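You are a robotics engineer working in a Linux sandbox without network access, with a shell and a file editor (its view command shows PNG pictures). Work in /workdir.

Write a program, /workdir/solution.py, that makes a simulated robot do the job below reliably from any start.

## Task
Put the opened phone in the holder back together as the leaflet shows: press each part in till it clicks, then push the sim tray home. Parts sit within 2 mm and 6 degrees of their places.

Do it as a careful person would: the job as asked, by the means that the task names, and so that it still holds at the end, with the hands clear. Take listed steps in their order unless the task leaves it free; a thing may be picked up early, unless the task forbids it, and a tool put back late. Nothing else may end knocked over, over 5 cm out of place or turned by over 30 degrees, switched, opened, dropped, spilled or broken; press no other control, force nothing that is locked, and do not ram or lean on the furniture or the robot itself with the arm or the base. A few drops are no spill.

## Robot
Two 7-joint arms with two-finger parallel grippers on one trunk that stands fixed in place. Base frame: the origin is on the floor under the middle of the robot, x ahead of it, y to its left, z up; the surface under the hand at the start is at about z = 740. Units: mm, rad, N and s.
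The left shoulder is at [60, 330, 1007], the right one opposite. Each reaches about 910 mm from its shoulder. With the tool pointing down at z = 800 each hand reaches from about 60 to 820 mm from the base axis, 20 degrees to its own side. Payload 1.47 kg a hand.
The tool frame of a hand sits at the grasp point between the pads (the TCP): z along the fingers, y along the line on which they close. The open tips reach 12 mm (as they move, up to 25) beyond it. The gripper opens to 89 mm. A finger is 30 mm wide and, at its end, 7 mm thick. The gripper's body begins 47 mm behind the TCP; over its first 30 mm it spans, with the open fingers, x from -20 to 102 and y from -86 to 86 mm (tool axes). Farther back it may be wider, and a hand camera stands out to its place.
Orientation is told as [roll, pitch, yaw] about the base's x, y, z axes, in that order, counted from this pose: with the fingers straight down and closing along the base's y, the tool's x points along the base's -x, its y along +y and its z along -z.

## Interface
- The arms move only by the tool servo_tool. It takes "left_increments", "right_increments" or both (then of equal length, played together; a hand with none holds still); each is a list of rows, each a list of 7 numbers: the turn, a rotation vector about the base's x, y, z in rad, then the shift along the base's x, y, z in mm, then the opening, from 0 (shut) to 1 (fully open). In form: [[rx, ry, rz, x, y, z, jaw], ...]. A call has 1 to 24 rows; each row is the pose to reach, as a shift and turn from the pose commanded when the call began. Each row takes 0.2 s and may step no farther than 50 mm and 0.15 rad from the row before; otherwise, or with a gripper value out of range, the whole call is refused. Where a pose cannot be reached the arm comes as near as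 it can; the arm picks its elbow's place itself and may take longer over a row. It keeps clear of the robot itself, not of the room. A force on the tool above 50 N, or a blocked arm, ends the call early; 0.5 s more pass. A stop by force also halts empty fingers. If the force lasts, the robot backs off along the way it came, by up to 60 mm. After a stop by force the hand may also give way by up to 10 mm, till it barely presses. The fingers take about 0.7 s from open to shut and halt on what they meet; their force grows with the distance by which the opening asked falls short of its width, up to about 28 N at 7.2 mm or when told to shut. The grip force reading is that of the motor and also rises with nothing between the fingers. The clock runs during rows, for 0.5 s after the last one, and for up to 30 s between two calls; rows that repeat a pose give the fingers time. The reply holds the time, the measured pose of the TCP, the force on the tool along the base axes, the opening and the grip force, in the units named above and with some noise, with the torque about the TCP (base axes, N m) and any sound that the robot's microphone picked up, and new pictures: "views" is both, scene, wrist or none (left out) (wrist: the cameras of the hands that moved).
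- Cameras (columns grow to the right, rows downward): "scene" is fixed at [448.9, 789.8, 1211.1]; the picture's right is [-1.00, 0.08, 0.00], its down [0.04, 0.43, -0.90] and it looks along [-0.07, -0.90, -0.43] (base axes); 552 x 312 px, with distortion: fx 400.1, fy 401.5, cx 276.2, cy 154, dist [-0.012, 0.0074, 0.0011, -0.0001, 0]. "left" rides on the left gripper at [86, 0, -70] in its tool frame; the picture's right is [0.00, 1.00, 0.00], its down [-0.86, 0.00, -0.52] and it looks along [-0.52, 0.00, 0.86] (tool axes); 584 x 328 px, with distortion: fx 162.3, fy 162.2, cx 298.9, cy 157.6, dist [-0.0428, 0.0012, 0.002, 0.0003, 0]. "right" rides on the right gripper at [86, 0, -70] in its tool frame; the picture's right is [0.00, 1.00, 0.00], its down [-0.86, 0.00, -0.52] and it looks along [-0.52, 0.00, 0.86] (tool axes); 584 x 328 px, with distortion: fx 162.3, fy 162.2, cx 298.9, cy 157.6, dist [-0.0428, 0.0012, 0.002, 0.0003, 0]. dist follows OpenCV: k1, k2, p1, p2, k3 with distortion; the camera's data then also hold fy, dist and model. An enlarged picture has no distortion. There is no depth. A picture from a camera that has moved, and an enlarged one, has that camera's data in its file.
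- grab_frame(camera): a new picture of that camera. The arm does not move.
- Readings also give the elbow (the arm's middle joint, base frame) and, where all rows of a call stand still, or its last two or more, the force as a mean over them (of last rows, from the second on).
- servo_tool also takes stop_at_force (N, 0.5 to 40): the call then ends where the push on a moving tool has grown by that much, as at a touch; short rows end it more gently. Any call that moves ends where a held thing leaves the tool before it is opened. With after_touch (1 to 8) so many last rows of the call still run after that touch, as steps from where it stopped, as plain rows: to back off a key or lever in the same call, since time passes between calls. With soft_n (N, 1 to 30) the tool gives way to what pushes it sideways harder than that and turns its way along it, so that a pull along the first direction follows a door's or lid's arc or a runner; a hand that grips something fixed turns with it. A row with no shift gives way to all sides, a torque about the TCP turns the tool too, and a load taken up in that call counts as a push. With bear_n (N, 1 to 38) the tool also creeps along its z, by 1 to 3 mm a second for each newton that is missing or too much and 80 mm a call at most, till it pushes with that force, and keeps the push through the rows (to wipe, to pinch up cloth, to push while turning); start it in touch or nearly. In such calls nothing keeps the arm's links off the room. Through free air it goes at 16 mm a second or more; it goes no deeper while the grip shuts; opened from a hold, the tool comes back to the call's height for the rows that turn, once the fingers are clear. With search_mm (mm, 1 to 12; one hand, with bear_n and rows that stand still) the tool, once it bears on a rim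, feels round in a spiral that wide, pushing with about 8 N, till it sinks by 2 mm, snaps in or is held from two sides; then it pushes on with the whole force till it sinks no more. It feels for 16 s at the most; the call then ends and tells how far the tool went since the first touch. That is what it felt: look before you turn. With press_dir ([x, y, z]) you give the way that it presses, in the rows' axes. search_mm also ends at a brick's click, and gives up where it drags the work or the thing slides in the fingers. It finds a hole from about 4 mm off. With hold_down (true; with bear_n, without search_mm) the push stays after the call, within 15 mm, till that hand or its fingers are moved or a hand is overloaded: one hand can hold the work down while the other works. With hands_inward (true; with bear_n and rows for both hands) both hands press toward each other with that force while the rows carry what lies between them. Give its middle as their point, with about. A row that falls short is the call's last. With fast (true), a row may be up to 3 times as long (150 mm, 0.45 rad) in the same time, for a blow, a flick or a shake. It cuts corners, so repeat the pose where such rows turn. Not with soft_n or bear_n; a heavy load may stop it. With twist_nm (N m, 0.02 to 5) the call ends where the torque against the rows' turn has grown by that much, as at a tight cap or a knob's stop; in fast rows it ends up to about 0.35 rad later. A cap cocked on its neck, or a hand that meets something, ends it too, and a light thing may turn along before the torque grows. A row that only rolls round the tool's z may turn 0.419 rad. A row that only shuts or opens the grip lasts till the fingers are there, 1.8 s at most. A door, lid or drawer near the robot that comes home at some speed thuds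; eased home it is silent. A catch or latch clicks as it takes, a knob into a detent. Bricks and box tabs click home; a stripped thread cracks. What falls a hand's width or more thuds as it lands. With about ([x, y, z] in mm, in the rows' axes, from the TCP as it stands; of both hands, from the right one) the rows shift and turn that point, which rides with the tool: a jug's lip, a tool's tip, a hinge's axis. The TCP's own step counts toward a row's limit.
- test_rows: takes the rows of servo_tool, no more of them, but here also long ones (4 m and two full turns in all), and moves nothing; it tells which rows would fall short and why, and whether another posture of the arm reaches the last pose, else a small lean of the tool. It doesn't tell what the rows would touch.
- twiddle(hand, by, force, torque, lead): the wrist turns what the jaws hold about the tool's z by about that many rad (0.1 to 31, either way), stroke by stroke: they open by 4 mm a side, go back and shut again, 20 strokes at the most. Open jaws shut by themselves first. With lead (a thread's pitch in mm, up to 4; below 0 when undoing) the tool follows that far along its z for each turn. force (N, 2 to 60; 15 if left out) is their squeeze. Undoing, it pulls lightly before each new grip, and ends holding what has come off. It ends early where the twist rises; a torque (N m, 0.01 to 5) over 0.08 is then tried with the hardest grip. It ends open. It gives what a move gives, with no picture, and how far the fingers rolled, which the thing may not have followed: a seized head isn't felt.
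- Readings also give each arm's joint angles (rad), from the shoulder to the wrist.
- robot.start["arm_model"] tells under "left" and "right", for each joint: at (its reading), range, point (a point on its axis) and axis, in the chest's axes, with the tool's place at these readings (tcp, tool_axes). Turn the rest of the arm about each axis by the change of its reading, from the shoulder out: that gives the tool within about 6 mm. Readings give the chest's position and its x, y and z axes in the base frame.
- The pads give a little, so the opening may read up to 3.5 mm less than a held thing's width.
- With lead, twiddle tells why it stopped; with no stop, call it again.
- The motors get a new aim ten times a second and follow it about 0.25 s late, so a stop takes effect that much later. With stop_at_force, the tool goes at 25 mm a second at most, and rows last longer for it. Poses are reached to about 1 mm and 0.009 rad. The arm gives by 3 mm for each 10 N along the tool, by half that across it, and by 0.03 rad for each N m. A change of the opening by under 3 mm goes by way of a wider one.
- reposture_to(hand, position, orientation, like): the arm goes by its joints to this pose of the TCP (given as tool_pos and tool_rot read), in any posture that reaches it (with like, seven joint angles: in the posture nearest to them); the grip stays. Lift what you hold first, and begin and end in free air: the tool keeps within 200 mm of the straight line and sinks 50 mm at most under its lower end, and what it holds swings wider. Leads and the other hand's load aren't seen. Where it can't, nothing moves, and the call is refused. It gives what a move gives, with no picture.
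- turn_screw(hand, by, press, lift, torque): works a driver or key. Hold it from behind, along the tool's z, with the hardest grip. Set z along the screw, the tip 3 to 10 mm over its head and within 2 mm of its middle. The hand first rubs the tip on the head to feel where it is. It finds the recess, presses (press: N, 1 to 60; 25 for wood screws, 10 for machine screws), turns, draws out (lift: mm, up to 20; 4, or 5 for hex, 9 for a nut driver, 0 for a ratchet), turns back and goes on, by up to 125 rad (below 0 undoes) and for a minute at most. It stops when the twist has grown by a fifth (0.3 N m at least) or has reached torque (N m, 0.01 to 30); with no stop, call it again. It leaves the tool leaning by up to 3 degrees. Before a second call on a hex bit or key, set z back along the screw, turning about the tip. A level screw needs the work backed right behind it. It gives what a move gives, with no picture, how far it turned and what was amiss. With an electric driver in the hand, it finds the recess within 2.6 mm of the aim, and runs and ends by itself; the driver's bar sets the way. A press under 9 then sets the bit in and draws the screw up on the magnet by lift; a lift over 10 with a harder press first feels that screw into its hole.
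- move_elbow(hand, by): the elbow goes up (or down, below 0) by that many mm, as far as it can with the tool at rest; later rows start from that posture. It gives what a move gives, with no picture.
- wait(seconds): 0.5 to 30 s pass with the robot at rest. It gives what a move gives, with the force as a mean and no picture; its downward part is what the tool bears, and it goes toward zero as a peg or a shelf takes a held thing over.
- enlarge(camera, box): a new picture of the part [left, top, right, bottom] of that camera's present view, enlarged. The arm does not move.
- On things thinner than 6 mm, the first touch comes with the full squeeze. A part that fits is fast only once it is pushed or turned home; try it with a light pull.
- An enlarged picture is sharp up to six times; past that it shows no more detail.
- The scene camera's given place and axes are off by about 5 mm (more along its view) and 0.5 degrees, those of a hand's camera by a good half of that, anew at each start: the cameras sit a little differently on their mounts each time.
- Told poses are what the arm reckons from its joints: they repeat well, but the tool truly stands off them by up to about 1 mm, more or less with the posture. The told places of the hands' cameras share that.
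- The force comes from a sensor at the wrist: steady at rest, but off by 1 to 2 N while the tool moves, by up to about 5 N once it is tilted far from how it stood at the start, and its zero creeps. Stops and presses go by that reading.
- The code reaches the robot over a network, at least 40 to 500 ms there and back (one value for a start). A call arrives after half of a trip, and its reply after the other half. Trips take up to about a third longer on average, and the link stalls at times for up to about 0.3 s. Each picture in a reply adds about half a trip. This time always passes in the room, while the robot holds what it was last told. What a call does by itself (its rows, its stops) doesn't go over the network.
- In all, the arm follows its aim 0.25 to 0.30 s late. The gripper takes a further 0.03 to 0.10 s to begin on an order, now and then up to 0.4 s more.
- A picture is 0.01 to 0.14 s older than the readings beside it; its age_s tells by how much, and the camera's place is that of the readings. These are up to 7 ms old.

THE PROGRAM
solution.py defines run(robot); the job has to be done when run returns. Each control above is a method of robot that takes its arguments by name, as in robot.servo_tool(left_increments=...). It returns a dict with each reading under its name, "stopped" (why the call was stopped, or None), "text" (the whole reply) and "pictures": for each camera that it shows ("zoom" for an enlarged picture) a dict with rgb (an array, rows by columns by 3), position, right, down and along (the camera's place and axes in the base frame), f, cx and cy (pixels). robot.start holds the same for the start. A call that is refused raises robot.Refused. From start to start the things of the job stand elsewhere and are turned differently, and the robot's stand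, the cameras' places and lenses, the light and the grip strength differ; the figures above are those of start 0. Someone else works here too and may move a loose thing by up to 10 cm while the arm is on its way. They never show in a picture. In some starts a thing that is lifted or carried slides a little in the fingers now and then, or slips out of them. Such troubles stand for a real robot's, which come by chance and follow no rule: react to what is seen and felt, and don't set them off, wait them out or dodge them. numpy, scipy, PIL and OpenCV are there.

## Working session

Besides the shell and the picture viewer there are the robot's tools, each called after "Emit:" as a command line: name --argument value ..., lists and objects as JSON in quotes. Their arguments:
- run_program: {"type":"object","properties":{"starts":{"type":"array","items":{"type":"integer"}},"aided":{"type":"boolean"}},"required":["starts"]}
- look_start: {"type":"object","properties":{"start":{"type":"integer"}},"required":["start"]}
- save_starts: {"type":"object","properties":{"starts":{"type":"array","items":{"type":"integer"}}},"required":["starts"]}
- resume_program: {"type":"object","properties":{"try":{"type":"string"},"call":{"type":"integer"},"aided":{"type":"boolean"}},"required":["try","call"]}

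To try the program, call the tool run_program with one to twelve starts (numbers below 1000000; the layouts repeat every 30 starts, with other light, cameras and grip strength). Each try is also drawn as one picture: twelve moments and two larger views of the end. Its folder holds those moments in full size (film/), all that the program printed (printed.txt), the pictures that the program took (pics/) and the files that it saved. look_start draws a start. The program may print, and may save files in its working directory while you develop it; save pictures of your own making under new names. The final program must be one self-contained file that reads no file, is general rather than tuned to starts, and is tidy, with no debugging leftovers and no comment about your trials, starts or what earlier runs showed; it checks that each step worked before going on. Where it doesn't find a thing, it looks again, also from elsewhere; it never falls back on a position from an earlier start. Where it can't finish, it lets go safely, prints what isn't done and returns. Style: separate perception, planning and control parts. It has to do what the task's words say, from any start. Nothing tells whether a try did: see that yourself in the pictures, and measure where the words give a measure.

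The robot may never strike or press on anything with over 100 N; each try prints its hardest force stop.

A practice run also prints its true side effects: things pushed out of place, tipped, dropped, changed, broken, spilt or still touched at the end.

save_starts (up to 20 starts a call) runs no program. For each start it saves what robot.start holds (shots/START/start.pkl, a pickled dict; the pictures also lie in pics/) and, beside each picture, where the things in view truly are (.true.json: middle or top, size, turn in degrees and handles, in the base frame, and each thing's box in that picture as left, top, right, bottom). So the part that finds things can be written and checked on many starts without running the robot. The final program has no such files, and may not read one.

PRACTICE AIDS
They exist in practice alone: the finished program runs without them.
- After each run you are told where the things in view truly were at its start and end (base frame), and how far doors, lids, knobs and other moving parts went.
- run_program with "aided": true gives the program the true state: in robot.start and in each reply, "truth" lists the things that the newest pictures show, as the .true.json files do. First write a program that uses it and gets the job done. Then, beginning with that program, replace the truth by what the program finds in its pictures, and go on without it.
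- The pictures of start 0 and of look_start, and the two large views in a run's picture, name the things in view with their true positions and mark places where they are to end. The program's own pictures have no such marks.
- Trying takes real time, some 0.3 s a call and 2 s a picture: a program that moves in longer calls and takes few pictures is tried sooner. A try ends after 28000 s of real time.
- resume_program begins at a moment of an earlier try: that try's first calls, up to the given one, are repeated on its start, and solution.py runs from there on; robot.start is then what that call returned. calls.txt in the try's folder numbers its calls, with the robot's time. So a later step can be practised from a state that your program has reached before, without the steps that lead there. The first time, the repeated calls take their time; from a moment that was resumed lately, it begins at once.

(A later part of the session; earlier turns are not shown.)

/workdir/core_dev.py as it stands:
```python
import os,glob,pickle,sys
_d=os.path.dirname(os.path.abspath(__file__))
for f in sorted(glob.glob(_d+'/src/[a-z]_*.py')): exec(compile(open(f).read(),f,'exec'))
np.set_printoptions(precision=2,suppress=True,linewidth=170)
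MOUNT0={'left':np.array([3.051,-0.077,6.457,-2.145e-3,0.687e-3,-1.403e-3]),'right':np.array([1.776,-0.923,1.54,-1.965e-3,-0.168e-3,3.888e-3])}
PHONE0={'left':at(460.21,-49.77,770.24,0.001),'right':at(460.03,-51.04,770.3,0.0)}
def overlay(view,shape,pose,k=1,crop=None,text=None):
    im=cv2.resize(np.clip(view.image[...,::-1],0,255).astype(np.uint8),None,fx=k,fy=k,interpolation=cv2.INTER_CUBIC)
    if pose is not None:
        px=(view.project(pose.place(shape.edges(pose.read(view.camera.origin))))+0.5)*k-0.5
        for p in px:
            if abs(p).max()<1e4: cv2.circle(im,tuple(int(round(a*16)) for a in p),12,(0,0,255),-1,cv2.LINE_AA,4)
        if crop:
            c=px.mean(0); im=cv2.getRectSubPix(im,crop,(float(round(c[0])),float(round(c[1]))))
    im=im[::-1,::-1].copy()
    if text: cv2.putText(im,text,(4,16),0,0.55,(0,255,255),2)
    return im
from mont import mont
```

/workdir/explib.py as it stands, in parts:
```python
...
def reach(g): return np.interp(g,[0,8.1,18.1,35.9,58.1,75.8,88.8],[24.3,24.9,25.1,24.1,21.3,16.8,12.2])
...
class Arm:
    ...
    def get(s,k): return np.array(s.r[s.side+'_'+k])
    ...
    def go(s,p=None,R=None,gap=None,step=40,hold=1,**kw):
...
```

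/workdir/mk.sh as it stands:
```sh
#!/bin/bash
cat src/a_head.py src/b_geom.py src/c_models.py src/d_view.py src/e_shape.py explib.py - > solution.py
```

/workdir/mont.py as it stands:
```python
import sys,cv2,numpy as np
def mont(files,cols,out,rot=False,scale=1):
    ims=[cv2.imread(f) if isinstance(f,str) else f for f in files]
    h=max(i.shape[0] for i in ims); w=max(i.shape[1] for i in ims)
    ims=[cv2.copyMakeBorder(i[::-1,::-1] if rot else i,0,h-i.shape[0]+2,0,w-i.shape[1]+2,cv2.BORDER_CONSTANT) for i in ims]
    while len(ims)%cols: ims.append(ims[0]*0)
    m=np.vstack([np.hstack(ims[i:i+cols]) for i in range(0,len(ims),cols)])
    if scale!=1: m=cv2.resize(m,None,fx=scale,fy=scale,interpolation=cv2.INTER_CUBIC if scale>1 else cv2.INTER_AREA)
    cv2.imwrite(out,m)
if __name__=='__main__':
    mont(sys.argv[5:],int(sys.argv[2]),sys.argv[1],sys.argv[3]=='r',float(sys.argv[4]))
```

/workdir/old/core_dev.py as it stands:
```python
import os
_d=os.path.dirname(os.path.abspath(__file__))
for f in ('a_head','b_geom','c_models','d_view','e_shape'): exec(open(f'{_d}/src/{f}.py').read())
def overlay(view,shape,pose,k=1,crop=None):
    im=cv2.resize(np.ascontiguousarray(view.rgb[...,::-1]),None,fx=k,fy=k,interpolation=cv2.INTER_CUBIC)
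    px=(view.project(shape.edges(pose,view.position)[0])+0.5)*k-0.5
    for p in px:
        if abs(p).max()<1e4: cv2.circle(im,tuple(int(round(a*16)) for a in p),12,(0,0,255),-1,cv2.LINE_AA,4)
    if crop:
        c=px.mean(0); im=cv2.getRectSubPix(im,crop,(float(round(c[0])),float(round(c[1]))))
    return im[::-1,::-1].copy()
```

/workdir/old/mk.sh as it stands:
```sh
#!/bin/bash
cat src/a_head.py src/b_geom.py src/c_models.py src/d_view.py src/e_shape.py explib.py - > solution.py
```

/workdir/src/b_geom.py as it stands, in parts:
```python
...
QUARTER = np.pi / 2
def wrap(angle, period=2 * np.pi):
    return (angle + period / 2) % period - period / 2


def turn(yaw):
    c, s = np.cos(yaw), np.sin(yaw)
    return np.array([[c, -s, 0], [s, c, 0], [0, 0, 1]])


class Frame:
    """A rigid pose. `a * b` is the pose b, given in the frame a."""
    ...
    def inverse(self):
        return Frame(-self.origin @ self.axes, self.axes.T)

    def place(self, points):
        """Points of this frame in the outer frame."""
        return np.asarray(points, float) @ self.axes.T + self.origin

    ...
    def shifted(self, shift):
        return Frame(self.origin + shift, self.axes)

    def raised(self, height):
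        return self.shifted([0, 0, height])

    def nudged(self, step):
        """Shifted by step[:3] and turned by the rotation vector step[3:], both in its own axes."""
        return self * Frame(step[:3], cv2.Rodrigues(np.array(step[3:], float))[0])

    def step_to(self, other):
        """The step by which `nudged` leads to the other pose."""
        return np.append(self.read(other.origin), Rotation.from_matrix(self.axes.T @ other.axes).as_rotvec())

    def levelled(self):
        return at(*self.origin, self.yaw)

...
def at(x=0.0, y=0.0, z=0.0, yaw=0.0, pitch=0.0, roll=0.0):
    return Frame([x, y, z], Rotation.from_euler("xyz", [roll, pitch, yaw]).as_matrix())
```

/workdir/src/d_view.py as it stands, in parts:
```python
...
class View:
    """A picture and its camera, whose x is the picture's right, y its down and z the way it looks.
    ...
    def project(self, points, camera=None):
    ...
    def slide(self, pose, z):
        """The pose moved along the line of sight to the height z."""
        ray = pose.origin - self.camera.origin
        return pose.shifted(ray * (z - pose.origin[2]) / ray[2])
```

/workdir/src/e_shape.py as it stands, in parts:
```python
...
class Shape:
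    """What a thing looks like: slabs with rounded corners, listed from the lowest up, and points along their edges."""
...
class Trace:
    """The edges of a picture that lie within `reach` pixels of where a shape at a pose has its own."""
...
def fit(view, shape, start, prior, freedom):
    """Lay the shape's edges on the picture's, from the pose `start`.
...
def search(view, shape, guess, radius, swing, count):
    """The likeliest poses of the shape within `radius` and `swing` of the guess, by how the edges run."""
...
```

```bash
cd /workdir
cat > src/c_models.py <<'E'


# ---------------------------------------------------------------------------------------------------------------------
# The phone, the mats and the parts
# ---------------------------------------------------------------------------------------------------------------------

Slab = namedtuple("Slab", "u v length width corner bottom top colour")

SILVER, BLACK, WHITE, COPPER = (185, 176, 170), (50, 50, 53), (240, 235, 238), (200, 128, 98)
TEAL, SLATE, BLUE, GREY = (75, 160, 162), (70, 70, 72), (70, 140, 205), (150, 148, 152)

LOOKS = {
    "main board": [
        (0, 0, 33, 46, 1, 0, 1, (50, 112, 75)), (3.6, 11.5, 21.5, 19.1, 0, 1.1, 2.05, SILVER),
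        (5.3, -11, 18.6, 20, 0, 1.1, 2.05, SILVER), (5, -9.5, 10.1, 11.1, 0, 2.15, 2.15, COPPER),
        (-13.4, 14.4, 2.55, 9.3, 0, 1.35, 1.35, SILVER), (-13.4, -12.05, 2.2, 7.35, 0, 1.35, 1.35, SILVER)],
    "large camera": [
        (0, 0, 14.9, 14.9, 0.3, 0, 3.9, SILVER), (0, 0, 12, 12, 6, 4.2, 4.9, BLACK),
        (0, 0, 4.2, 4.2, 2.1, 5.15, 5.15, SILVER), (0, 0, 3, 3, 1.5, 5.15, 5.15, BLACK)],
    "small camera": [
        (0, 0, 11.9, 11.9, 0.3, 0, 3.6, (195, 150, 75)), (0, 0, 9.6, 9.6, 4.8, 3.85, 4.5, BLACK),
        (0, 0, 3.4, 3.4, 1.7, 4.75, 4.75, SILVER), (0, 0, 2.4, 2.4, 1.2, 4.75, 4.75, BLACK)],
    "earpiece": [(0, 0, 7, 16, 0.3, 0, 3.15, BLACK), (0, 0, 3.8, 12.2, 1.9, 3.5, 3.5, COPPER)],
    "vibration motor": [(0, 0, 10, 10, 5, 0, 3, (165, 165, 172)), (0, 0, 8.1, 8.1, 4.05, 3.6, 3.6, (210, 62, 60))],
    "charging board": [
        (0, 0, 18, 30, 1, 0, 1.1, (55, 80, 150)), (-3, 8, 8.1, 10.1, 0, 1.3, 3.1, SILVER),
        (-5.3, -4.55, 7.3, 8.7, 0.8, 1.7, 3.75, SILVER), (5.5, 0, 3.7, 9.9, 0, 1.2, 3.3, BLACK),
        (5.5, 0, 2.55, 8.4, 0, 3.4, 3.4, SILVER)],
    "loudspeaker": [
        (0, 0, 18, 20, 0.8, 0, 3.95, (62, 63, 68)), (2.4, 0, 9.2, 14.1, 1.5, 4.5, 4.5, SILVER),
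        (-6.5, 0, 3.15, 14.15, 0, 4.5, 4.5, WHITE)],
    "battery": [
        (0, 0, 77.6, 57.8, 0.5, 0, 3.5, (185, 180, 180)), (36.4, 0, 4.8, 57.6, 0, 4.2, 4.2, (215, 168, 45)),
        (36, -22.1, 6, 6, 0, 4.3, 4.3, BLACK)],
    "ribbon": [
        (0, 0, 98.1, 12.1, 0, 0.1, 0.3, (195, 120, 60)), (46.7, 0, 4, 10.1, 0, 0.35, 0.35, SILVER),
        (-46.7, 0, 4, 10.1, 0, 0.35, 0.35, SILVER)],
    "shield": [
        (4, 0, 24, 44, 2, 0.6, 0.9, (66, 66, 70)), (-10.5, 13, 11, 18, 1, 0.6, 0.9, (66, 66, 70)),
        *[(u, v, 2.9, 2.9, 1.45, 1, 1, SILVER) for u in (13, -5) for v in (19.05, -19.6)]],
    "cover": [(0, 0, 158, 75, 9, 0, 3, (55, 160, 165)), (56.7, 25.5, 37.3, 18, 7, 4, 4.8, BLACK)],
    "sim tray": [
        (0, 0, 15, 27.4, 1, 0, 1.35, (85, 158, 158)), (0, 5, 8.9, 12.3, 0.5, 1.35, 1.35, WHITE),
        (0, 5, 7.1, 9, 1.2, 1.35, 1.35, (202, 157, 78))],
    "battery bed": [
        (-13, 0, 66, 48, 0, 0, 0, SLATE), *[(-13, v, 54.1, 8.1, 0, 0.05, 0.05, (190, 205, 230)) for v in (17, -17)]],
    "left mat": [(0, 0, 200, 210, 8, 0, 4, BLUE)],
    "right mat": [(0, 0, 240, 230, 8, 0, 4, BLUE)],
}
LOOKS["phone"] = [(0, 0, 158, 75, 9, 0, 4.5, TEAL), (0, 0, 152, 70, 6, 4.5, 0, GREY), *LOOKS["battery bed"],
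                  (47.5, -10.1, 35, 48, 0, 0, 2, SLATE), (47.5, -22, 16.3, 24, 0, 2.05, 2.05, SILVER)]

TABLE = 740.0       # about where the table's top is; the heights that matter are felt
PHONE_FLOOR = 30.2  # above the table
RIM = 5.1           # the phone's rim above its floor

# side:     the hand that works the part, and so the mat that it lies on
# rest:     its pedestal, in the mat's frame
# seat:     its place, in the phone's frame
# symmetry: how many turns of it look alike
# grips:    the hand's yaw in its frame, the best first
# hold:     where the middle of the fingers' lower edge is when they grip it
# crown:    the point of its top that is felt and pressed
Part = namedtuple("Part", "name side rest seat symmetry grips hold crown")

PARTS = [  # in the leaflet's order
    Part("main board", "left", at(60, 55, 14.2), at(47.5, -10.1, 2.05), 1, (1, 0), (0, 0, -2.4), (1, 0, 2.1)),
    Part("large camera", "left", at(60, -15, 14.2), at(66, 25.5), 4, (0, 1), (0, 0, 0.3), (0, 0, 5.1)),
    Part("small camera", "left", at(60, -70, 14.2), at(46.5, 25.5), 4, (0, 1), (0, 0, 0.1), (0, 0, 4.75)),
    Part("earpiece", "left", at(0, -70, 14.2), at(71.5, -9), 2, (1, 0), (0, 0, -0.3), (-1.2, 0, 3.45)),
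    Part("vibration motor", "left", at(-60, -70, 14.2), at(-65.5, 28), 0, (0, 1), (0, 0, -0.4), (0, -1.5, 3.6)),
    Part("charging board", "left", at(-60, 55, 14.2), at(-65.5, 4.5), 1, (1, 0), (0, 0, -2.2), (0, 0, 3.3)),
    Part("loudspeaker", "left", at(-60, -15, 14.2), at(-65.5, -23.2), 1, (1, 0), (0, 0, 0.5), (0, 0, 4.5)),
    Part("battery", "right", at(58, 68, 14.2), at(-12.5, 0), 1, (0,), (0, 0, 0.1), (0, 0, 4.2)),
    Part("ribbon", "left", at(0, 35, 14.1, QUARTER), at(-13.4, 4.3, 4.2), 2, (0,), (0, 0, -3), (0, 0, 0.3)),
    Part("shield", "right", at(-30, 68, 14.2), at(47.5, -10.1, 4.2), 1, (0,), (4, 0, -2.3), (3, 0, 1)),
    Part("cover", "right", at(0, -52, 17.2), at(0, 0, 3.1), 1, (0,), (0, 0, -0.3), (0, 0, 3.7)),
    Part("sim tray", "right", at(-88, 72, 14.2), at(47.55, -23.8, 0.05), 1, (-1,), (0, -14, -2.3), (0, 0, 1.35)),
]
E
cat > src/f_locate.py <<'E'


SHAPES = {name: Shape(slabs) for name, slabs in LOOKS.items()}

LYING = (20, 20, 0.02, 1e-3, 1e-3, 0.5)  # spreads of a pose: flat, at a known height


def locate(view, name, guess, radius, swing, freedom=LYING, count=3):
    """The best match of the named thing within `radius` and `swing` of the guess."""
    shape = SHAPES[name]
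    starts = search(view, shape, guess, radius, swing, count)
    return max((fit(view, shape, start, guess if swing < 1 and radius < 20 else start, freedom) for start in starts),
               key=lambda match: match.score + match.colour / 2)


def white_of(view):
    """The colour of the table in a picture, scaled to a mean of one."""
    plan, shown = view.plan(at(*view.camera.origin[:2], TABLE).shifted([120, 0, 0]), 60, 5)
    colours = plan[shown]
    pale = colours[colours.min(1) >= np.percentile(colours.min(1), 60)]
    white = np.median(pale, axis=0)
    return white / white.mean()


def calibrate(views, phone, floor):
    """The camera's mount and the phone's pose, from views of the battery bed at several yaws and its felt height."""
    bed, count = SHAPES["battery bed"], len(views)
    traces = [Trace(view, bed, locate(view, "battery bed", phone, 16, 0.06, (9, 9, 9, .02, .02, .1)).pose, 3)
              for view in views]

    def errors(x):
        mount, pose, slips = x[:6], at(x[6], x[7], floor, x[8]), x[9:].reshape(count, 3)
        seen = [t.errors(pose, t.view.told.nudged(mount).shifted(slip)) for t, slip in zip(traces, slips)]
        return np.concatenate([*seen, slips.ravel() / 0.15, mount[:3] / 8, mount[3:] / 0.005])

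    x = np.concatenate([np.zeros(6), phone.origin[:2], [phone.yaw], np.zeros(3 * count)])
    x = least_squares(errors, x, x_scale="jac", loss="soft_l1").x
    result = least_squares(errors, x, x_scale="jac", loss="cauchy")
    x = result.x
    return x[:6], at(x[6], x[7], floor, x[8]), np.mean(abs(result.fun) < 1)
E
cat > src/g_plan.py <<'E'


# ---------------------------------------------------------------------------------------------------------------------
# Planning
# ---------------------------------------------------------------------------------------------------------------------

FINGER = 15.0  # half the width of a finger
OPEN = 88.8    # the widest opening
LEANS = np.radians(np.arange(0, 35, 2))

Grip = namedtuple("Grip", "hand width")  # the hand's pose in the part's frame, and the part's width between the pads


class Trouble(Exception):
    """A step that did not work."""


def tip_depth(gap):
    """How far the fingertips reach beyond the TCP."""
    return np.interp(gap, [0, 8.1, 18.1, 35.9, 58.1, 75.8, OPEN], [24.3, 24.9, 25.1, 24.1, 21.3, 16.8, 12.2])


CORNER = np.array([0.5 - FINGER, 0, -tip_depth(0)])  # the corner of the shut fingertips that feels and presses


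class Reach:
    """Which poses an arm can take, with its elbow still a little bent."""

    def __init__(self, start, side):
        model = start["arm_model"][side]
        shoulder, elbow, wrist = (np.array(model["point"][i]) for i in (1, 3, 5))
        self.shoulder = np.array(start["chest position"]) + shoulder @ np.array(start["chest axes"])
        self.length = np.linalg.norm(elbow - shoulder) + np.linalg.norm(wrist - elbow) - 12
        self.tool = abs((wrist - model["tcp"]) @ model["tool_axes"][2])
        self.offset = np.sqrt(np.sum((wrist - model["tcp"]) ** 2) - self.tool ** 2)
        self.outward = 1 if side == "left" else -1

    def yaw(self, pose):
        """The pose's yaw, counted within the turn that the wrist allows."""
        middle = self.outward * 2.3
        return middle + wrap(pose.yaw - middle)

    def allows(self, pose):
        x, y, z = pose.read(self.shoulder)
        return np.hypot(z - self.tool, np.hypot(x, y) - self.offset) < self.length and abs(self.yaw(pose)) < 4.8

    def lean_to(self, spot, place, least=0.0):
        """The hand pose that brings a spot of the hand to a level frame, leaning outward no more than it must."""
        for lean in np.maximum(LEANS, least):
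            pose = place * at(pitch=-lean) * at(*-np.array(spot))
            if self.allows(pose) and self.allows(pose.raised(25)):
                return pose
        raise Trouble("it is out of reach")


def grips_of(part):
    """The ways to hold a part, the most upright first. Leaning fingers hold it near their low corner."""
    body = SHAPES[part.name].slabs[0]
    for lean in LEANS:
        for quarters in [q + half for half in (0, 2) for q in part.grips]:
            width = body.length if quarters % 2 else body.width
            for sign in (-1, 1) if lean else (0,):
                hold = at(*part.hold, quarters * QUARTER)
                if part.name == "sim tray":
                    hand = hold * at(-FINGER) * at(pitch=sign * lean) * at(FINGER)
                else:
                    hand = hold * at(pitch=sign * lean) * at(-sign * (FINGER - 3))
                yield Grip(hand * at(z=tip_depth(width)), width)


def plan_grip(reach, part, pose, goal):
    """A grip with which the arm reaches both the part where it lies and the pose where it is let go."""
    for grip in grips_of(part):
        if all(reach.allows((place * grip.hand).raised(up)) for place in (pose, goal) for up in (0, 25)):
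            return grip
    raise Trouble("no grip reaches both the part and its place")
E
cat > src/h_arm.py <<'E'


# ---------------------------------------------------------------------------------------------------------------------
# Control
# ---------------------------------------------------------------------------------------------------------------------

class Arm:
    """One arm with its gripper and camera."""

    def __init__(self, robot, side):
        self.robot, self.side, self.reply = robot, side, robot.start
        self.reach = Reach(robot.start, side)
        self.aim, self.opening = self.pose, self.gap
        self.lens = View(robot.start["pictures"][side])
        self.eye = self.pose.inverse() * self.lens.told
        self.mount, self.white = np.zeros(6), white_of(self.lens)
        self.clicks = 0

    def read(self, name):
        return np.array(self.reply[f"{self.side}_{name}"], float)

    @property
    def pose(self):
        return at(*self.read("tool_pos"), *self.read("tool_rot")[::-1])

    @property
    def gap(self):
        return float(self.read("finger_gap"))

    def holds(self, width):
        return self.read("grip_force") > 1.5 and abs(self.gap - width) < 1.5

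    def play(self, poses, **options):
        """Send poses as the rows of one call. Tells why the call was stopped, if it was."""
        rows = [[*Rotation.from_matrix(pose.axes @ self.aim.axes.T).as_rotvec().tolist(),
                 *(pose.origin - self.aim.origin).tolist(), float(self.opening / OPEN)] for pose in poses]
        self.reply = self.robot.servo_tool(**{f"{self.side}_increments": rows}, **options)
        self.clicks += sum("snap" in line or "click" in line for line in self.reply["text"].splitlines()
                           if line.startswith("heard"))
        miss = poses[-1].step_to(self.pose)
        astray = np.linalg.norm(miss[:3]) > 2 or np.linalg.norm(miss[3:]) > 0.03
        free = np.linalg.norm(self.read("wrist_force")) < 2.5
        self.aim = self.pose if self.reply["stopped"] or astray and free else poses[-1]
        return self.reply["stopped"]

    def path(self, start, goal, pace):
        """Poses from start to goal, at most `pace` mm apart, turning the way that the wrist allows."""
        first, last = self.reach.yaw(start), self.reach.yaw(goal)
        lean = at(yaw=-first).axes @ start.axes
        tilt = Rotation.from_matrix(at(yaw=-last).axes @ goal.axes @ lean.T).as_rotvec()
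        shift = goal.origin - start.origin
        count = int(max(np.linalg.norm(shift) / pace, (abs(last - first) + np.linalg.norm(tilt)) / 0.13)) + 1
        return [Frame(start.origin + t * shift,
                      turn(first + t * (last - first)) @ Rotation.from_rotvec(t * tilt).as_matrix() @ lean)
                for t in np.arange(1, count + 1) / count]

    def move(self, *goals, pace=40, opening=None, rest=1, **options):
        """Go through the goals in straight lines. Tells why the arm was stopped, if it was."""
        if opening is not None:
            self.opening = float(np.clip(opening, 0, OPEN))
        poses = [pose for start, goal in zip((self.aim, *goals), goals) for pose in self.path(start, goal, pace)]
        poses += poses[-1:] * rest
        for part in np.array_split(poses, (len(poses) - 1) // 22 + 1):
            if self.play(list(part), **options):
                break
        return self.reply["stopped"]

    def travel(self, goal, height, opening=None):
        """Go up to the height, across, and down to the goal."""
        over = [pose.raised(max(height - pose.origin[2], 0)) for pose in (self.aim, goal)]
        return self.move(*over, goal, pace=30, opening=opening)

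    def set_opening(self, opening):
        self.move(self.aim, opening=opening, rest=3)

    def feel(self, shift, force=2.0, pace=0.8):
        """Creep by the shift till the push has grown by the force. Tells whether it did."""
        return bool(self.move(self.aim.shifted(shift), pace=pace, rest=0, stop_at_force=force))

    def settle(self, goal, tolerance, hop=(0, 0, 3)):
        """The arm lands with some scatter: hop off and land again till it is within the tolerances of the goal."""
        for _ in range(8):
            miss = self.pose.origin - goal.origin
            if np.all(abs(miss) <= tolerance):
                break
            landing = Frame(goal.origin + (self.aim.origin - self.pose.origin) / 3, goal.axes)
            if self.move(landing.shifted(hop), landing, pace=4, stop_at_force=4):
                break

    def look_around(self):
        return View(self.robot.grab_frame(camera=self.side)["pictures"][self.side], self.mount, self.white)

    def look(self, pose, radius):
        """An enlarged picture of what lies within the radius of a pose."""
        ring = pose.place([radius * turn(angle)[:, 0] for angle in np.arange(8) * np.pi / 4])
        pixels = self.lens.project(ring, (self.pose * self.eye).nudged(self.mount))
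        size = self.lens.size * np.clip((np.ptp(pixels, axis=0) / self.lens.size).max(), 1 / 6, 1)
        corner = np.clip((pixels.min(0) + pixels.max(0) - size) / 2, 0, self.lens.size - size)
        reply = self.robot.enlarge(camera=self.side, box=[*corner.tolist(), *(corner + size).tolist()])
        return View(reply["pictures"]["zoom"], self.mount, self.white)
E
cat > t2.py <<'E'
from core_dev import *
import json,time
for s in range(30):
    T={}
    for f in glob.glob(f'shots/{s}/pics/*.true.json'):
        for t in json.load(open(f))['things']: T[t['name']]=t
    st=pickle.load(open(f'shots/{s}/start.pkl','rb')); out=[]
    for side in ('left','right'):
        v=View(st['pictures'][side]); v=View(st['pictures'][side],white=white_of(v))
        for n,tn,z in (('phone','opened teal phone',770),(side+' mat',{'left':'blue small parts mat','right':'blue large parts mat'}[side],740)):
            t0=time.time(); m=locate(v,n,at(560,0 if n=='phone' else 250*(1 if side=='left' else -1),z),260,np.pi,count=5)
            if tn in T:
                t=T[tn]; e=np.r_[m.pose.origin[:2]-t['centre'][:2],np.degrees(wrap(m.pose.yaw-np.radians(t['yaw']+90),2*np.pi if n=='phone' else np.pi/2))]
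                out.append('%s %4.0f%4.0f%4.0f %.2f %.2f'%(n[0],*e,m.score,m.colour))
    R={k:Reach(st,k) for k in ('left','right')}; ph=at(*T['opened teal phone']['centre'][:2],770.2); L=[]
    for p in PARTS:
        m=T.get('blue small parts mat' if p.side=='left' else 'blue large parts mat')
        if not m: continue
        try:
            g=plan_grip(R[p.side],p,at(*m['centre'][:2],740,np.radians(m['yaw']+90))*p.rest,(ph*p.seat*at(0,-14*(p.name=='sim tray'))).raised(5))
            if g.hand.tilt>0.01: L.append('%s:%d/%d'%(p.name[:2],round(np.degrees(g.hand.tilt)),round(np.degrees(g.hand.yaw))))
        except Trouble: L.append(p.name+' NONE')
    print(s,' | '.join(out),' '.join(L))
print(time.time()-t0)
E
python3 t2.py
```

```text
0 p   -3  -8   0 0.79 0.90 | l   -4  -4   0 0.76 0.88 | p   -1  -4   0 0.74 0.97 | r   -0  -6  -0 1.00 0.77 
1 p   -3  -2  -0 0.70 0.90 | l   -3  -0  -1 1.00 0.76 | p    1  -0  -0 0.71 0.93 | r   -0  -2  -0 0.99 0.81 ma:12/0 la:10/0 sm:6/0 ea:18/0
2 p   -1  -7  -0 0.67 0.92 | l   -2  -5  -0 1.00 0.81 | p   -3   0  -1 0.78 0.93 | r   -2   3  -1 0.81 0.75 ma:4/90 la:2/0 ea:10/0
3 p   -6  -0   0 0.77 0.92 | l   -5   1  -1 1.00 0.76 | p   -4  -1  -0 0.84 0.92 | r   -4  -2   0 1.00 0.76 
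4 p    1  -4  -0 0.81 0.91 | l    0  -1  -0 1.00 0.83 | p   -4  -1  -1 0.83 0.93 | r   -3   1  -0 0.95 0.76 ea:6/0
5 p   -3   1  -0 0.67 0.89 | l   -3  -3  -0 0.99 0.75 | p    3   1   0 0.78 0.96 | r    4   0   1 0.95 0.78 
6 p   -0   4  -0 0.77 0.93 | l    1   3   0 1.00 0.76 | p    1  -3  -0 0.79 0.94 | r    0  -3  -0 1.00 0.75 
7 p   -6   3  -0 0.68 0.92 | l   -3  -1  -0 0.90 0.76 | p   -3  -2  -0 0.79 0.90 ma:12/0 la:10/0 sm:6/0 ea:18/0
8 p    3  -1  -0 0.78 0.89 | l    3  -0   0 1.00 0.78 | p   -1  -2  -1 0.82 0.96 | r   -2  -0  -1 0.92 0.72 
9 p   -1  -3   0 0.77 0.89 | l   -2  -0   0 1.00 0.75 | p   -0  -3   0 0.86 0.91 | r    2  -4  -0 0.94 0.72 ma:10/0 la:8/0 sm:2/0 ea:16/0
10 p   -1  -4  -0 0.66 0.91 | l   -1  -3  -0 1.00 0.76 | p   -3  -3  -0 0.85 0.95 | r   -5  -4  -0 0.93 0.73 
11 p   -3   3   0 0.77 0.89 | l   -2   1  -0 0.99 0.75 | p   -6  -4  -1 0.78 0.93 | r   -5  -2  -1 0.74 0.74 
12 p   -4  -4  -0 0.50 0.89 | l   -2  -5  -0 1.00 0.73 | p   -8  -2  -1 0.75 0.92 | r   -5  -1  -1 0.84 0.62 ma:24/0 la:22/0 sm:18/0 ea:28/0 ri:8/0
13 p   -5   2  -0 0.57 0.92 | l   -4   0  -0 1.00 0.76 | p   -8  -1  -1 0.72 0.90 
14 p   -3  -4   0 0.73 0.89 | l   -2  -4  -0 1.00 0.76 | p   -3   0  -1 0.82 0.94 | r   -2   0   0 1.00 0.76 
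15 p   -2   3   0 0.72 0.88 | l   -2   1   0 1.00 0.76 | p   -5  -4  -0 0.85 0.92 
16 p    0  -2   0 0.74 0.91 | l   -2  -1  -0 1.00 0.76 | p    0  -4  -0 0.80 0.90 | r   -1  -6   0 0.93 0.71 
17 p    1  -1  -0 0.80 0.92 | l    1  -1  -0 1.00 0.79 | p    2   1  -0 0.76 0.93 | r    3   2  -0 0.99 0.75 
18 p   -3  -3   1 0.79 0.92 | l   -4   0   0 0.99 0.76 | p   -1  -2  -0 0.83 0.95 | r    1  -0   0 0.96 0.75 ma:10/0 la:8/0 sm:2/0 ea:16/0
19 p  -40   2 175 0.36 0.84 | l   -4  -2  -0 0.96 0.75 | p   -7  -3  -0 0.70 0.89 ma:8/0 la:8/0 sm:4/0 ea:14/0
20 p    0  -1  -0 0.75 0.88 | l    1  -3  -0 0.96 0.79 | p   -2  -0   0 0.64 0.96 | r   -1  -2   0 1.00 0.79 
21 p    1  -2   1 0.67 0.90 | l   -1   1   1 1.00 0.75 | p   -1  -3  -0 0.75 0.94 | r    0  -2   0 0.89 0.67 
22 p   -7   1   0 0.71 0.91 | l   -5  -0  -1 1.00 0.75 | p   -5  -1  -0 0.82 0.92 | r   -5   1   0 0.96 0.76 ma:10/0 la:8/0 sm:2/0 ea:16/0
23 p   -9  -3  -1 0.48 0.91 | l   -7  -3   0 0.98 0.75 | p   -2  -3  -0 0.73 0.91 | r   -3  -3   0 0.91 0.73 ma:22/0 la:18/0 sm:14/0 ea:28/0 ri:6/0
24 p   -5  -1   0 0.60 0.89 | l   -3  -1  -0 0.99 0.75 | p   -2   1  -0 0.75 0.95 | r   -1   1   0 1.00 0.75 
25 p   -1  -1  -0 0.76 0.88 | l   -1   0  -0 1.00 0.75 | p   -9  -1   0 0.67 0.91 | r   -9  -5   0 1.00 0.84 
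26 p    0  -2   0 0.67 0.91 | l   -1  -2  -0 1.00 0.75 | p   -0  -3  -1 0.79 0.91 | r   -1  -2   0 0.98 0.76 ea:6/0
27 p   -0   2   0 0.73 0.92 | l   -0   0  -0 1.00 0.76 | p   -2  -6  -0 0.71 0.89 | r   -3  -8  -1 0.92 0.71 la:4/0 ea:8/0 sh:14/0 co:2/0 si:8/-90
28 p   -1   0  -0 0.75 0.91 | l    0  -1  -0 0.98 0.73 | p   -2  -5  -0 0.69 0.92 | r   -2  -4  -0 0.99 0.74 
29 p   -6   0   1 0.71 0.92 | l   -6  -1   0 0.99 0.76 | p   -2  -1  -0 0.83 0.93 | r   -1  -2   0 0.92 0.70 ma:4/0 la:2/0 ea:10/0
0.2462773323059082
```

```bash
cd /workdir && cat > src/i_job.py <<'E'


# ---------------------------------------------------------------------------------------------------------------------
# The job
# ---------------------------------------------------------------------------------------------------------------------

PRESS_LEAN = 0.35


def note(*words):
    pass


def convincing(match):
    return match.score > 0.6 and match.colour > 0.45


class Hand:
    """The work of one arm. The two arms reckon places a little differently, so each keeps its own measurements."""

    def __init__(self, robot, side):
        self.arm = Arm(robot, side)
        self.phone = self.mat = None

    @property
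    def table(self):
        return TABLE if self.phone is None else self.phone.origin[2] - PHONE_FLOOR

    def go(self, goal, opening=None):
        """Travel clear above everything on the table."""
        stopped = self.arm.travel(goal, self.table + 90, opening)
        if stopped:
            raise Trouble(stopped)

    def park(self):
        self.go(at(330, 400 * self.arm.reach.outward, self.table + 240), OPEN)

    def view_from(self, point, height, yaw=0.0):
        """Bring the open hand over a point, or as near to that as it reaches upright."""
        pose = at(point[0], point[1], self.table + height, yaw)
        while not self.arm.reach.allows(pose):
            pose = pose.shifted((self.arm.reach.shoulder - pose.origin) * [0.01, 0.01, 0])
        self.go(pose, OPEN)

    def touch(self, point, slack, force=2.0):
        """Lower a corner of the shut fingers onto a point whose height is known within the slack. Gives its height."""
        pose = self.arm.reach.lean_to(CORNER, at(*point), PRESS_LEAN)
        self.go(pose.raised(slack + 4), 0)
        self.arm.move(pose.raised(slack), pace=4, stop_at_force=4)
        if not self.arm.feel([0, 0, -2 * slack], force):
            raise Trouble("the fingers felt nothing there")
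        return self.arm.pose.place(CORNER)[2]

    # --- finding things

    def survey(self, name, z, near):
        """Find the phone or a mat in wide pictures, from several places if need be."""
        for shift in ((-120, 0), (-200, 90), (-200, -90), (0, 0)):
            self.view_from(np.add(near[:2], shift), 230)
            match = locate(self.arm.look_around(), name, at(*near[:2], z), 260, np.pi, count=5)
            note("survey", name, match)
            if match.score > 0.55 and match.colour > 0.55:
                return match.pose
        raise Trouble(f"the {name} is not to be seen")

    def measure_phone(self):
        """Find the phone, and from it how the camera sits on the hand."""
        arm = self.arm
        rough = self.survey("phone", TABLE + PHONE_FLOOR, (560, 0))
        views = []
        for back, height, yaw in ((95, 130, 0), (13, 90, 2.5), (13, 90, 1.0), (13, 90, -0.5)):
            self.view_from(rough.place([-back, 0, 0]), height, yaw * arm.reach.outward)
            views.append(arm.look(rough * at(-13), 52))
        seen = locate(views[-1], "battery bed", rough, 16, 0.06, (9, 9, 9, 1e-3, 1e-3, 0.1)).pose
        floor = self.touch(seen.place([-30, 0, 0]), 10)
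        arm.mount, phone, agreement = calibrate(views, rough, floor)
        note("phone", phone, arm.mount * [1, 1, 1, 1e3, 1e3, 1e3], agreement)
        if agreement < 0.75:
            raise Trouble("the pictures of the phone do not agree")
        self.phone = phone

    def inspect(self, part, guess, radius=10):
        """Look closely at where a part is thought to lie, and feel its height. Gives its pose, or None."""
        shape = SHAPES[part.name]
        self.go(self.arm.reach.lean_to((0, 0, -55), at(*guess.origin)), OPEN)
        view = self.arm.look(guess, shape.radius + radius)
        match = locate(view, part.name, guess, radius, 0.12 if part.symmetry else 0)
        note("inspect", part.name, match, view, guess)
        if not convincing(match):
            return None
        top = self.touch(match.pose.place(part.crown), 3)
        pose = view.slide(match.pose, top - part.crown[2])
        note("felt", pose.origin[2] - self.table)
        return fit(view, shape, pose, pose, LYING).pose

    def find(self, part):
        pose = self.mat and self.inspect(part, self.mat * part.rest)
        if pose is None:
            last = self.mat or self.phone.shifted([0, 240 * self.arm.reach.outward, 0])
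            seen = self.survey(f"{part.side} mat", self.table, last.origin)
            self.mat = seen * at(yaw=wrap(seen.yaw - last.yaw, QUARTER) + last.yaw - seen.yaw)
            pose = self.inspect(part, self.mat * part.rest)
        if pose is None:
            raise Trouble("it is not to be seen")
        return pose

    def in_hand(self, part, grip, held):
        """See how the part sits between the fingers. `held` is its pose in the hand's frame as last known."""
        if not self.arm.holds(grip.width):
            raise Trouble("it left the fingers")
        guess = self.arm.pose * held
        view = self.arm.look(guess, SHAPES[part.name].radius + 4)
        across = abs(held.axes[1, :2])
        freedom = (*(1.5 - across), 0.7, 0.1, 0.1, 0.02)
        match = locate(view, part.name, guess, 4, 0, freedom)
        note("in hand", part.name, match, view, guess)
        return self.arm.pose.inverse() * match.pose if match.score > 0.5 else held

    # --- moving things

    def pick(self, part, pose, grip):
        """Grip a part and lift it. Gives its pose in the hand's frame."""
        arm = self.arm
        self.go((pose * grip.hand).raised(16), grip.width + 14)
        view = arm.look(pose, SHAPES[part.name].radius + 5)
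        match = locate(view, part.name, pose, 4, 0.05 if part.symmetry else 0, (1, 1, 0.1, 1e-3, 1e-3, 0.05))
        note("before grip", part.name, match, view, pose)
        if not convincing(match):
            raise Trouble("it is no longer where it was")
        hand = match.pose * grip.hand
        if arm.move(hand, pace=3.5, opening=grip.width + 8, stop_at_force=3):
            raise Trouble("the fingers met something on their way down")
        arm.settle(hand, (0.6, 0.6, 0.3))
        arm.set_opening(grip.width - SQUEEZE.get(part.name, 2.5))
        note("grip", arm.pose.origin - hand.origin, arm.gap, arm.read("grip_force"), np.degrees(hand.tilt))
        held = arm.pose.inverse() * match.pose
        held.origin[1] = grip.hand.inverse().origin[1]
        arm.move(hand.raised(4), hand.raised(8), hand.raised(20), pace=12, rest=0)
        if not arm.holds(grip.width):
            raise Trouble("it did not stay in the fingers")
        return held

    def set_down(self, part, grip, held):
        """Lower the part over its place till the fingers or the part touch, and let it go."""
        arm, seat = self.arm, self.phone * part.seat
        self.go((seat * grip.hand).raised(14))
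        now = (arm.pose * self.in_hand(part, grip, held)).levelled()
        now = now.shifted([0, 0, 0])
        hand = at(*seat.origin[:2], now.origin[2] - 4, seat.yaw + MISS[2]).shifted([*MISS[:2], 0]) * now.inverse() * arm.pose
        arm.move(hand, pace=4)
        for _ in range(4):
            touched = arm.feel([0, 0, -13], 1.5)
            miss = (arm.pose.origin - hand.origin)[:2]
            note("down", touched, miss, self.phone.read(arm.pose.origin)[2] - self.phone.read((seat * grip.hand).origin)[2])
            if not arm.holds(grip.width):
                raise Trouble("it left the fingers")
            if np.hypot(*miss) < 0.4:
                break
            arm.move(Frame([*(hand.origin[:2] - miss / 2), arm.pose.origin[2] + 3], hand.axes), pace=4)
        arm.set_opening(grip.width + 4)
        arm.move(arm.aim.raised(4), arm.aim.raised(20), pace=16, rest=0)

    def press(self, part):
        """Press on the part, harder each time, till it clicks."""
        arm, clicks = self.arm, self.arm.clicks
        crown = (self.phone * part.seat).place(part.crown)
        height = self.touch(crown + [0, 0, 1], 4, 3)
        note("press", 3, height - crown[2], arm.clicks - clicks)
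        for force in (5, 9, 15, 22):
            if arm.clicks > clicks:
                break
            arm.feel([0, 0, -3 - 0.7 * force], force)
            note("press", force, arm.pose.place(CORNER)[2] - crown[2], arm.clicks - clicks)
        return arm.clicks > clicks

    def see_in_phone(self, part):
        seat = self.phone * part.seat
        self.go(self.arm.reach.lean_to((0, 0, -50), at(*seat.origin)), OPEN)
        view = self.arm.look(seat, SHAPES[part.name].radius + 6)
        match = locate(view, part.name, seat, 5, 0.15 if part.symmetry else 0, (5, 5, 0.2, 0.01, 0.01, 0.2))
        note("in phone", part.name, match, view, seat)
        return match

    def fit_part(self, part):
        pose = self.find(part)
        grip = plan_grip(self.arm.reach, part, pose, self.phone * part.seat)
        self.set_down(part, grip, self.pick(part, pose, grip))
        clicked = self.press(part)
        self.see_in_phone(part)
        return clicked


SQUEEZE = {"battery": 3.5, "cover": 4, "sim tray": 3}
MISS = np.zeros(3)
E
cat > devlib.py <<'E'
import pickle
np.set_printoptions(precision=2,suppress=True,linewidth=170)
LOG=[]
def note(*w):
    out=[]; view=[x for x in w if isinstance(x,View)]; m=[x for x in w if isinstance(x,Match)]; fr=[x for x in w if isinstance(x,Frame)]
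    for x in w:
        if isinstance(x,Match):
            d=fr[0].step_to(x.pose)*[1,1,1,57.3,57.3,57.3] if fr else np.r_[x.pose.origin,np.degrees(x.pose.yaw)]
            out.append('%s s%.2f c%.2f'%(np.round(d,1),x.score,x.colour))
        elif isinstance(x,Frame):
            if not m: out.append(str(np.r_[x.origin,np.degrees(x.yaw)]))
        elif isinstance(x,View): pass
        elif isinstance(x,(float,np.floating)): out.append('%.2f'%x)
        else: out.append(str(x))
    if view:
        v=view[0]; fz=lambda f:(f.origin,f.axes)
        LOG.append(dict(tag=w[0],name=w[1],img=np.clip(v.image,0,255).astype(np.uint8),camera=fz(v.camera),focal=v.focal,centre=v.centre,dist=v.dist,pose=fz(m[0].pose) if m else None,guess=fz(fr[0]) if fr else None))
        with open('log.pkl','ab') as f: pickle.dump(LOG[-1],f)
        out.append('#%d'%(len(LOG)-1))
    print(*out)
E
cat > mk.sh <<'E'
#!/bin/bash
cat src/[a-y]_*.py devlib.py - > solution.py
E
cat > sh.py <<'E'
# usage: sh.py run cols scale [filters or #index]
from core_dev import *
def load(run):
    d=sorted(glob.glob(f'runs/{run}*'))[-1] if run!='-' else sorted(glob.glob('runs/*'))[-1]; L=[]
    with open(d+'/log.pkl','rb') as f:
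        while 1:
            try: L.append(pickle.load(f))
            except EOFError: break
    for e in L:
        o,a=e['camera']; e['view']=View(dict(rgb=e['img'],position=o,right=a[:,0],down=a[:,1],along=a[:,2],f=e['focal'][0],fy=e['focal'][1],cx=e['centre'][0],cy=e['centre'][1],dist=e['dist']))
        for k in ('pose','guess'): e[k]=e[k] and Frame(*e[k])
    return L
if __name__=='__main__':
    ims=[]
    for i,e in enumerate(load(sys.argv[1])):
        t=f"{e['tag']} {e['name']}"
        if len(sys.argv)>4 and not any(a in t or a==str(i) for a in sys.argv[4:]): continue
        ims.append(overlay(e['view'],SHAPES.get(e['name']),e['pose'],text=f'{i} {t}'))
    mont(ims,int(sys.argv[2]),'pics/a.png',scale=float(sys.argv[3]))
E
./mk.sh <<'E'
def run(robot):
    H={s:Hand(robot,s) for s in ('left','right')}
    H['right'].park(); H['left'].measure_phone(); H['left'].park(); H['right'].measure_phone()
    last='right'
    for p in PARTS[:-1]:
        if p.side!=last: H[last].park()
        last=p.side; print('=====',p.name)
        try: print('CLICK' if H[last].fit_part(p) else 'NO CLICK')
        except Trouble as e: print('TROUBLE',e); H[last].arm.set_opening(H[last].arm.gap+6)
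    pickle.dump({s:(h.arm.mount,h.phone.origin,h.phone.yaw) for s,h in H.items()},open('cal.pkl','wb'))
E
```

```text
(no output)
```

Emit:
run_program --starts '[12]' --aided true

```text
start 12: the program ran to its end; ended at 459 s after 249 calls; force stops 0; side effects: none; picture: runs/016_start12/film.png
truly, at the start (base frame, mm): loaded sim tray middle [592.0, -266.0, 755.0], turned -85.0 degrees; green main board middle [762.0, 177.0, 755.0], turned -112.0 degrees; large silver camera middle [737.0, 112.0, 757.0], turned -112.0 degrees; small gold camera middle [716.0, 61.0, 756.0], turned -112.0 degrees; blue charging board middle [651.0, 222.0, 756.0], turned -112.0 degrees; grey loudspeaker middle [625.0, 156.0, 756.0], turned -112.0 degrees; silver phone battery middle [738.0, -258.0, 756.0], turned -85.0 degrees; orange ribbon link middle [699.0, 181.0, 754.0], turned -22.0 degrees; black board shield middle [651.0, -265.0, 755.0], turned -85.0 degrees; teal back cover middle [690.0, -382.0, 759.0], turned -85.0 degrees; opened teal phone middle [660.0, -100.0, 772.0], turned -90.0 degrees; blue small parts mat middle [686.0, 148.0, 747.0], turned -112.0 degrees; blue large parts mat middle [686.0, -330.0, 750.0], turned -85.0 degrees
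truly, at the end (base frame, mm): loaded sim tray middle [592.0, -266.0, 755.0], turned -85.0 degrees; green main board middle [707.0, -110.0, 773.0], turned -90.0 degrees; large silver camera middle [726.0, -74.0, 773.0], turned -90.0 degrees; black earpiece middle [731.0, -109.0, 772.0], turned -89.0 degrees; blue charging board middle [594.0, -95.0, 772.0], turned -89.0 degrees; grey loudspeaker middle [594.0, -123.0, 772.0], turned -91.0 degrees; silver phone battery middle [647.0, -99.0, 772.0], turned -90.0 degrees; orange ribbon link middle [647.0, -95.0, 774.0], turned -89.0 degrees; black board shield middle [651.0, -265.0, 755.0], turned -85.0 degrees; teal back cover middle [690.0, -382.0, 759.0], turned -85.0 degrees; blue large parts mat middle [686.0, -330.0, 750.0], turned -85.0 degrees; opened teal phone middle [660.0, -99.0, 772.0], turned -90.0 degrees; phone leaflet middle [987.0, -149.0, 873.0], turned -84.0 degrees
ration motor
inspect vibration motor [ 0.6  1.   0.   0.  -0.   1.2] s0.85 c0.85 #14
felt 14.36
before grip vibration motor [ 0.  -0.2 -0.  -0.   0.   0.1] s0.85 c0.86 #15
grip [-0.13 -0.01 -0.08] 10.00 4.0 0.02
in hand vibration motor [  0.9  -0.7   1.  -13.6  -0.3  -0. ] s0.80 c0.81 #16
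down True [-0.09 -0.16] 5.56
press 3 0.12 1
in phone vibration motor [-0.   0.2 -0.  -0.2 -0.3 -7.5] s0.92 c0.87 #17
CLICK
===== charging board
inspect charging board [ 0.3  0.6 -0.  -0.  -0.  -0. ] s0.85 c0.79 #18
felt 13.70
before grip charging board [-0.1  0.6  0.1  0.  -0.   0.3] s0.95 c0.77 #19
grip [ 0.54 -0.29 -0.08] 18.40 3.9 0.02
in hand charging board [ 0.8  0.5  0.9  0.2 -4.9  0.8] s0.74 c0.46 #20
down True [ 0.1  -0.36] 7.20
press 3 -0.51 1
in phone charging board [-0.   0.2  0.1  0.  -0.   1.2] s0.74 c0.71 #21
CLICK
===== loudspeaker
inspect loudspeaker [ 0.8  0.7 -0.   0.  -0.   0.2] s0.99 c1.00 #22
felt 14.19
before grip loudspeaker [-0.4  0.8 -0.   0.   0.  -0. ] s1.00 c1.00 #23
grip [-0.24 -0.05  0.21] 18.00 4.1 0.01
in hand loudspeaker [ 0.1  0.3  0.1 -0.1 -0.6  0.5] s0.95 c1.00 #24
down True [0.35 0.2 ] 4.80
down True [ 0.05 -0.1 ] 4.70
press 3 0.12 1
in phone loudspeaker [-0.3  0.1  0.2 -0.1 -0.2 -0.9] s0.99 c1.00 #25
CLICK
===== battery
survey right mat [ 686.  -331.   738.8 -175.2] s1.00 c0.80
inspect battery [ 3.9 -0.4 -0.  -0.   0.  -0. ] s0.84 c0.97 #26
felt 17.47
before grip battery [-0.2 -0.  -0.1 -0.   0.  -0. ] s0.99 c0.97 #27
grip [0.47 0.28 0.12] 58.00 8.5 0.04
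in hand battery [ 0.1 -0.2 -0.1  0.1 -0.   0. ] s0.86 c0.97 #28
down True [-0.01 -0.3 ] 7.95
press 3 3.10 1
in phone battery [ 3.6 -0.8  0.3  0.1 -0.6  0.1] s0.84 c1.00 #29
CLICK
===== ribbon
inspect ribbon [ 1.1 -0.5 -0.  -0.   0.   0.2] s0.89 c0.99 #30
felt 14.29
before grip ribbon [-0.5 -0.5 -0.   0.   0.  -0.1] s0.69 c0.99 #31
grip [-0.11 -0.15  0.14] 12.00 3.9 7.92
in hand ribbon [ 0.2 -0.2  0.  -3.9 -0.7  0.1] s0.73 c0.96 #32
down True [0.01 0.12] 3.29
press 3 0.39 1
in phone ribbon [-0.3  0.3  0.   0.  -0.4  0.5] s0.83 c0.97 #33
CLICK
===== shield
inspect shield [ 2.5  1.   0.   0.  -0.   0. ] s0.38 c1.00 #34
survey right mat [ 686.2 -331.3  738.8 -175.2] s1.00 c0.92
inspect shield [ 2.3  1.4  0.   0.  -0.   0.1] s0.38 c1.00 #35
TROUBLE it is not to be seen
===== cover
inspect cover [ 2.1 -0.1  0.  -0.  -0.   0.5] s0.52 c0.95 #36
survey right mat [ 686.5 -331.7  738.8 -175.2] s1.00 c0.94
inspect cover [ 1.6  0.5  0.  -0.  -0.   0.4] s0.53 c0.95 #37
TROUBLE it is not to be seen
```

```bash
cd /workdir; cut -c1-150 runs/016*/printed.txt | head -70
```

```text
survey phone [ 656.4 -104.7  770.2   -1.1] s0.63 c0.90
phone [660.02 -99.86 770.31   0.18] [ 1.38 -0.42  2.12 -3.74  3.64 -9.31] 1.00
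survey phone [651.5 -98.4 770.2  -0.2] s0.74 c0.91
phone [658.69 -99.25 769.01   0.22] [-3.89  0.16 -1.74 -7.79  7.6  -1.95] 0.99
===== main board
survey left mat [685.7 147.5 740.1 -21.6] s1.00 c0.74
inspect main board [ 0.5  0.9  0.   0.  -0.  -0.1] s0.88 c0.92 #0
felt 14.00
before grip main board [-0.1 -0.1  0.  -0.  -0.   0. ] s0.99 c0.85 #1
grip [-0.06  0.3   0.05] 46.00 5.6 24.05
in hand main board [-0.1 -0.3  0.3  1.2 -0.2 -0. ] s0.85 c0.76 #2
down True [-0.02  0.39] 7.01
press 3 0.46 1
in phone main board [ 0.1 -0.6  0.1 -0.  -0.2 -0.2] s0.95 c0.88 #3
CLICK
===== large camera
inspect large camera [ 1.   0.9  0.  -0.  -0.   0.2] s0.93 c1.00 #4
felt 14.19
before grip large camera [-0.9  0.9  0.   0.   0.  -1.7] s0.93 c1.00 #5
grip [ 0.06  0.23 -0.11] 15.20 6.4 21.98
in hand large camera [ 2.  -0.2 -0.4  0.5 -1.1  0. ] s0.91 c1.00 #6
down True [-0.   -0.07] 6.09
press 3 1.04 0
press 5 0.00 1
in phone large camera [-0.  -0.8  0.1 -0.1  0.  -0.1] s0.85 c1.00 #7
CLICK
===== small camera
inspect small camera [ 0.8  1.  -0.  -0.  -0.   0.1] s0.96 c0.92 #8
felt 14.36
before grip small camera [-0.  -0.1  0.  -0.   0.  -0.3] s0.99 c0.91 #9
grip [ 0.2   0.39 -0.09] 12.00 4.5 15.98
TROUBLE stopped in row 7 (left hand): the held thing left the tool; the commanded pose is now the measured one
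===== earpiece
inspect earpiece [ 0.8  0.8 -0.   0.  -0.   0.1] s0.96 c0.88 #10
felt 14.17
before grip earpiece [-0.2 -0.1  0.   0.  -0.   0.2] s0.98 c0.87 #11
grip [ 0.11 -0.43  0.13] 16.00 4.4 30.00
in hand earpiece [ 0.6  0.   1.1  3.5 -1.1 -0. ] s0.99 c0.86 #12
down True [ 0.5  -0.01] 3.19
down True [-0.7  -0.21] 3.29
down True [ 0.3  -0.01] 2.99
press 3 0.05 1
in phone earpiece [-0.2 -0.5  0.2 -0.1 -0.5  2.1] s0.77 c0.89 #13
CLICK
===== vibration motor
inspect vibration motor [ 0.6  1.   0.   0.  -0.   1.2] s0.85 c0.85 #14
felt 14.36
before grip vibration motor [ 0.  -0.2 -0.  -0.   0.   0.1] s0.85 c0.86 #15
grip [-0.13 -0.01 -0.08] 10.00 4.0 0.02
in hand vibration motor [  0.9  -0.7   1.  -13.6  -0.3  -0. ] s0.80 c0.81 #16
down True [-0.09 -0.16] 5.56
press 3 0.12 1
in phone vibration motor [-0.   0.2 -0.  -0.2 -0.3 -7.5] s0.92 c0.87 #17
CLICK
===== charging board
inspect charging board [ 0.3  0.6 -0.  -0.  -0.  -0. ] s0.85 c0.79 #18
felt 13.70
before grip charging board [-0.1  0.6  0.1  0.  -0.   0.3] s0.95 c0.77 #19
grip [ 0.54 -0.29 -0.08] 18.40 3.9 0.02
in hand charging board [ 0.8  0.5  0.9  0.2 -4.9  0.8] s0.74 c0.46 #20
down True [ 0.1  -0.36] 7.20
press 3 -0.51 1
in phone charging board [-0.   0.2  0.1  0.  -0.   1.2] s0.74 c0.71 #21
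CLICK
===== loudspeaker
inspect loudspeaker [ 0.8  0.7 -0.   0.  -0.   0.2] s0.99 c1.00 #22
felt 14.19
before grip loudspeaker [-0.4  0.8 -0.   0.   0.  -0. ] s1.00 c1.00 #23
grip [-0.24 -0.05  0.21] 18.00 4.1 0.01
in hand loudspeaker [ 0.1  0.3  0.1 -0.1 -0.6  0.5] s0.95 c1.00 #24
```

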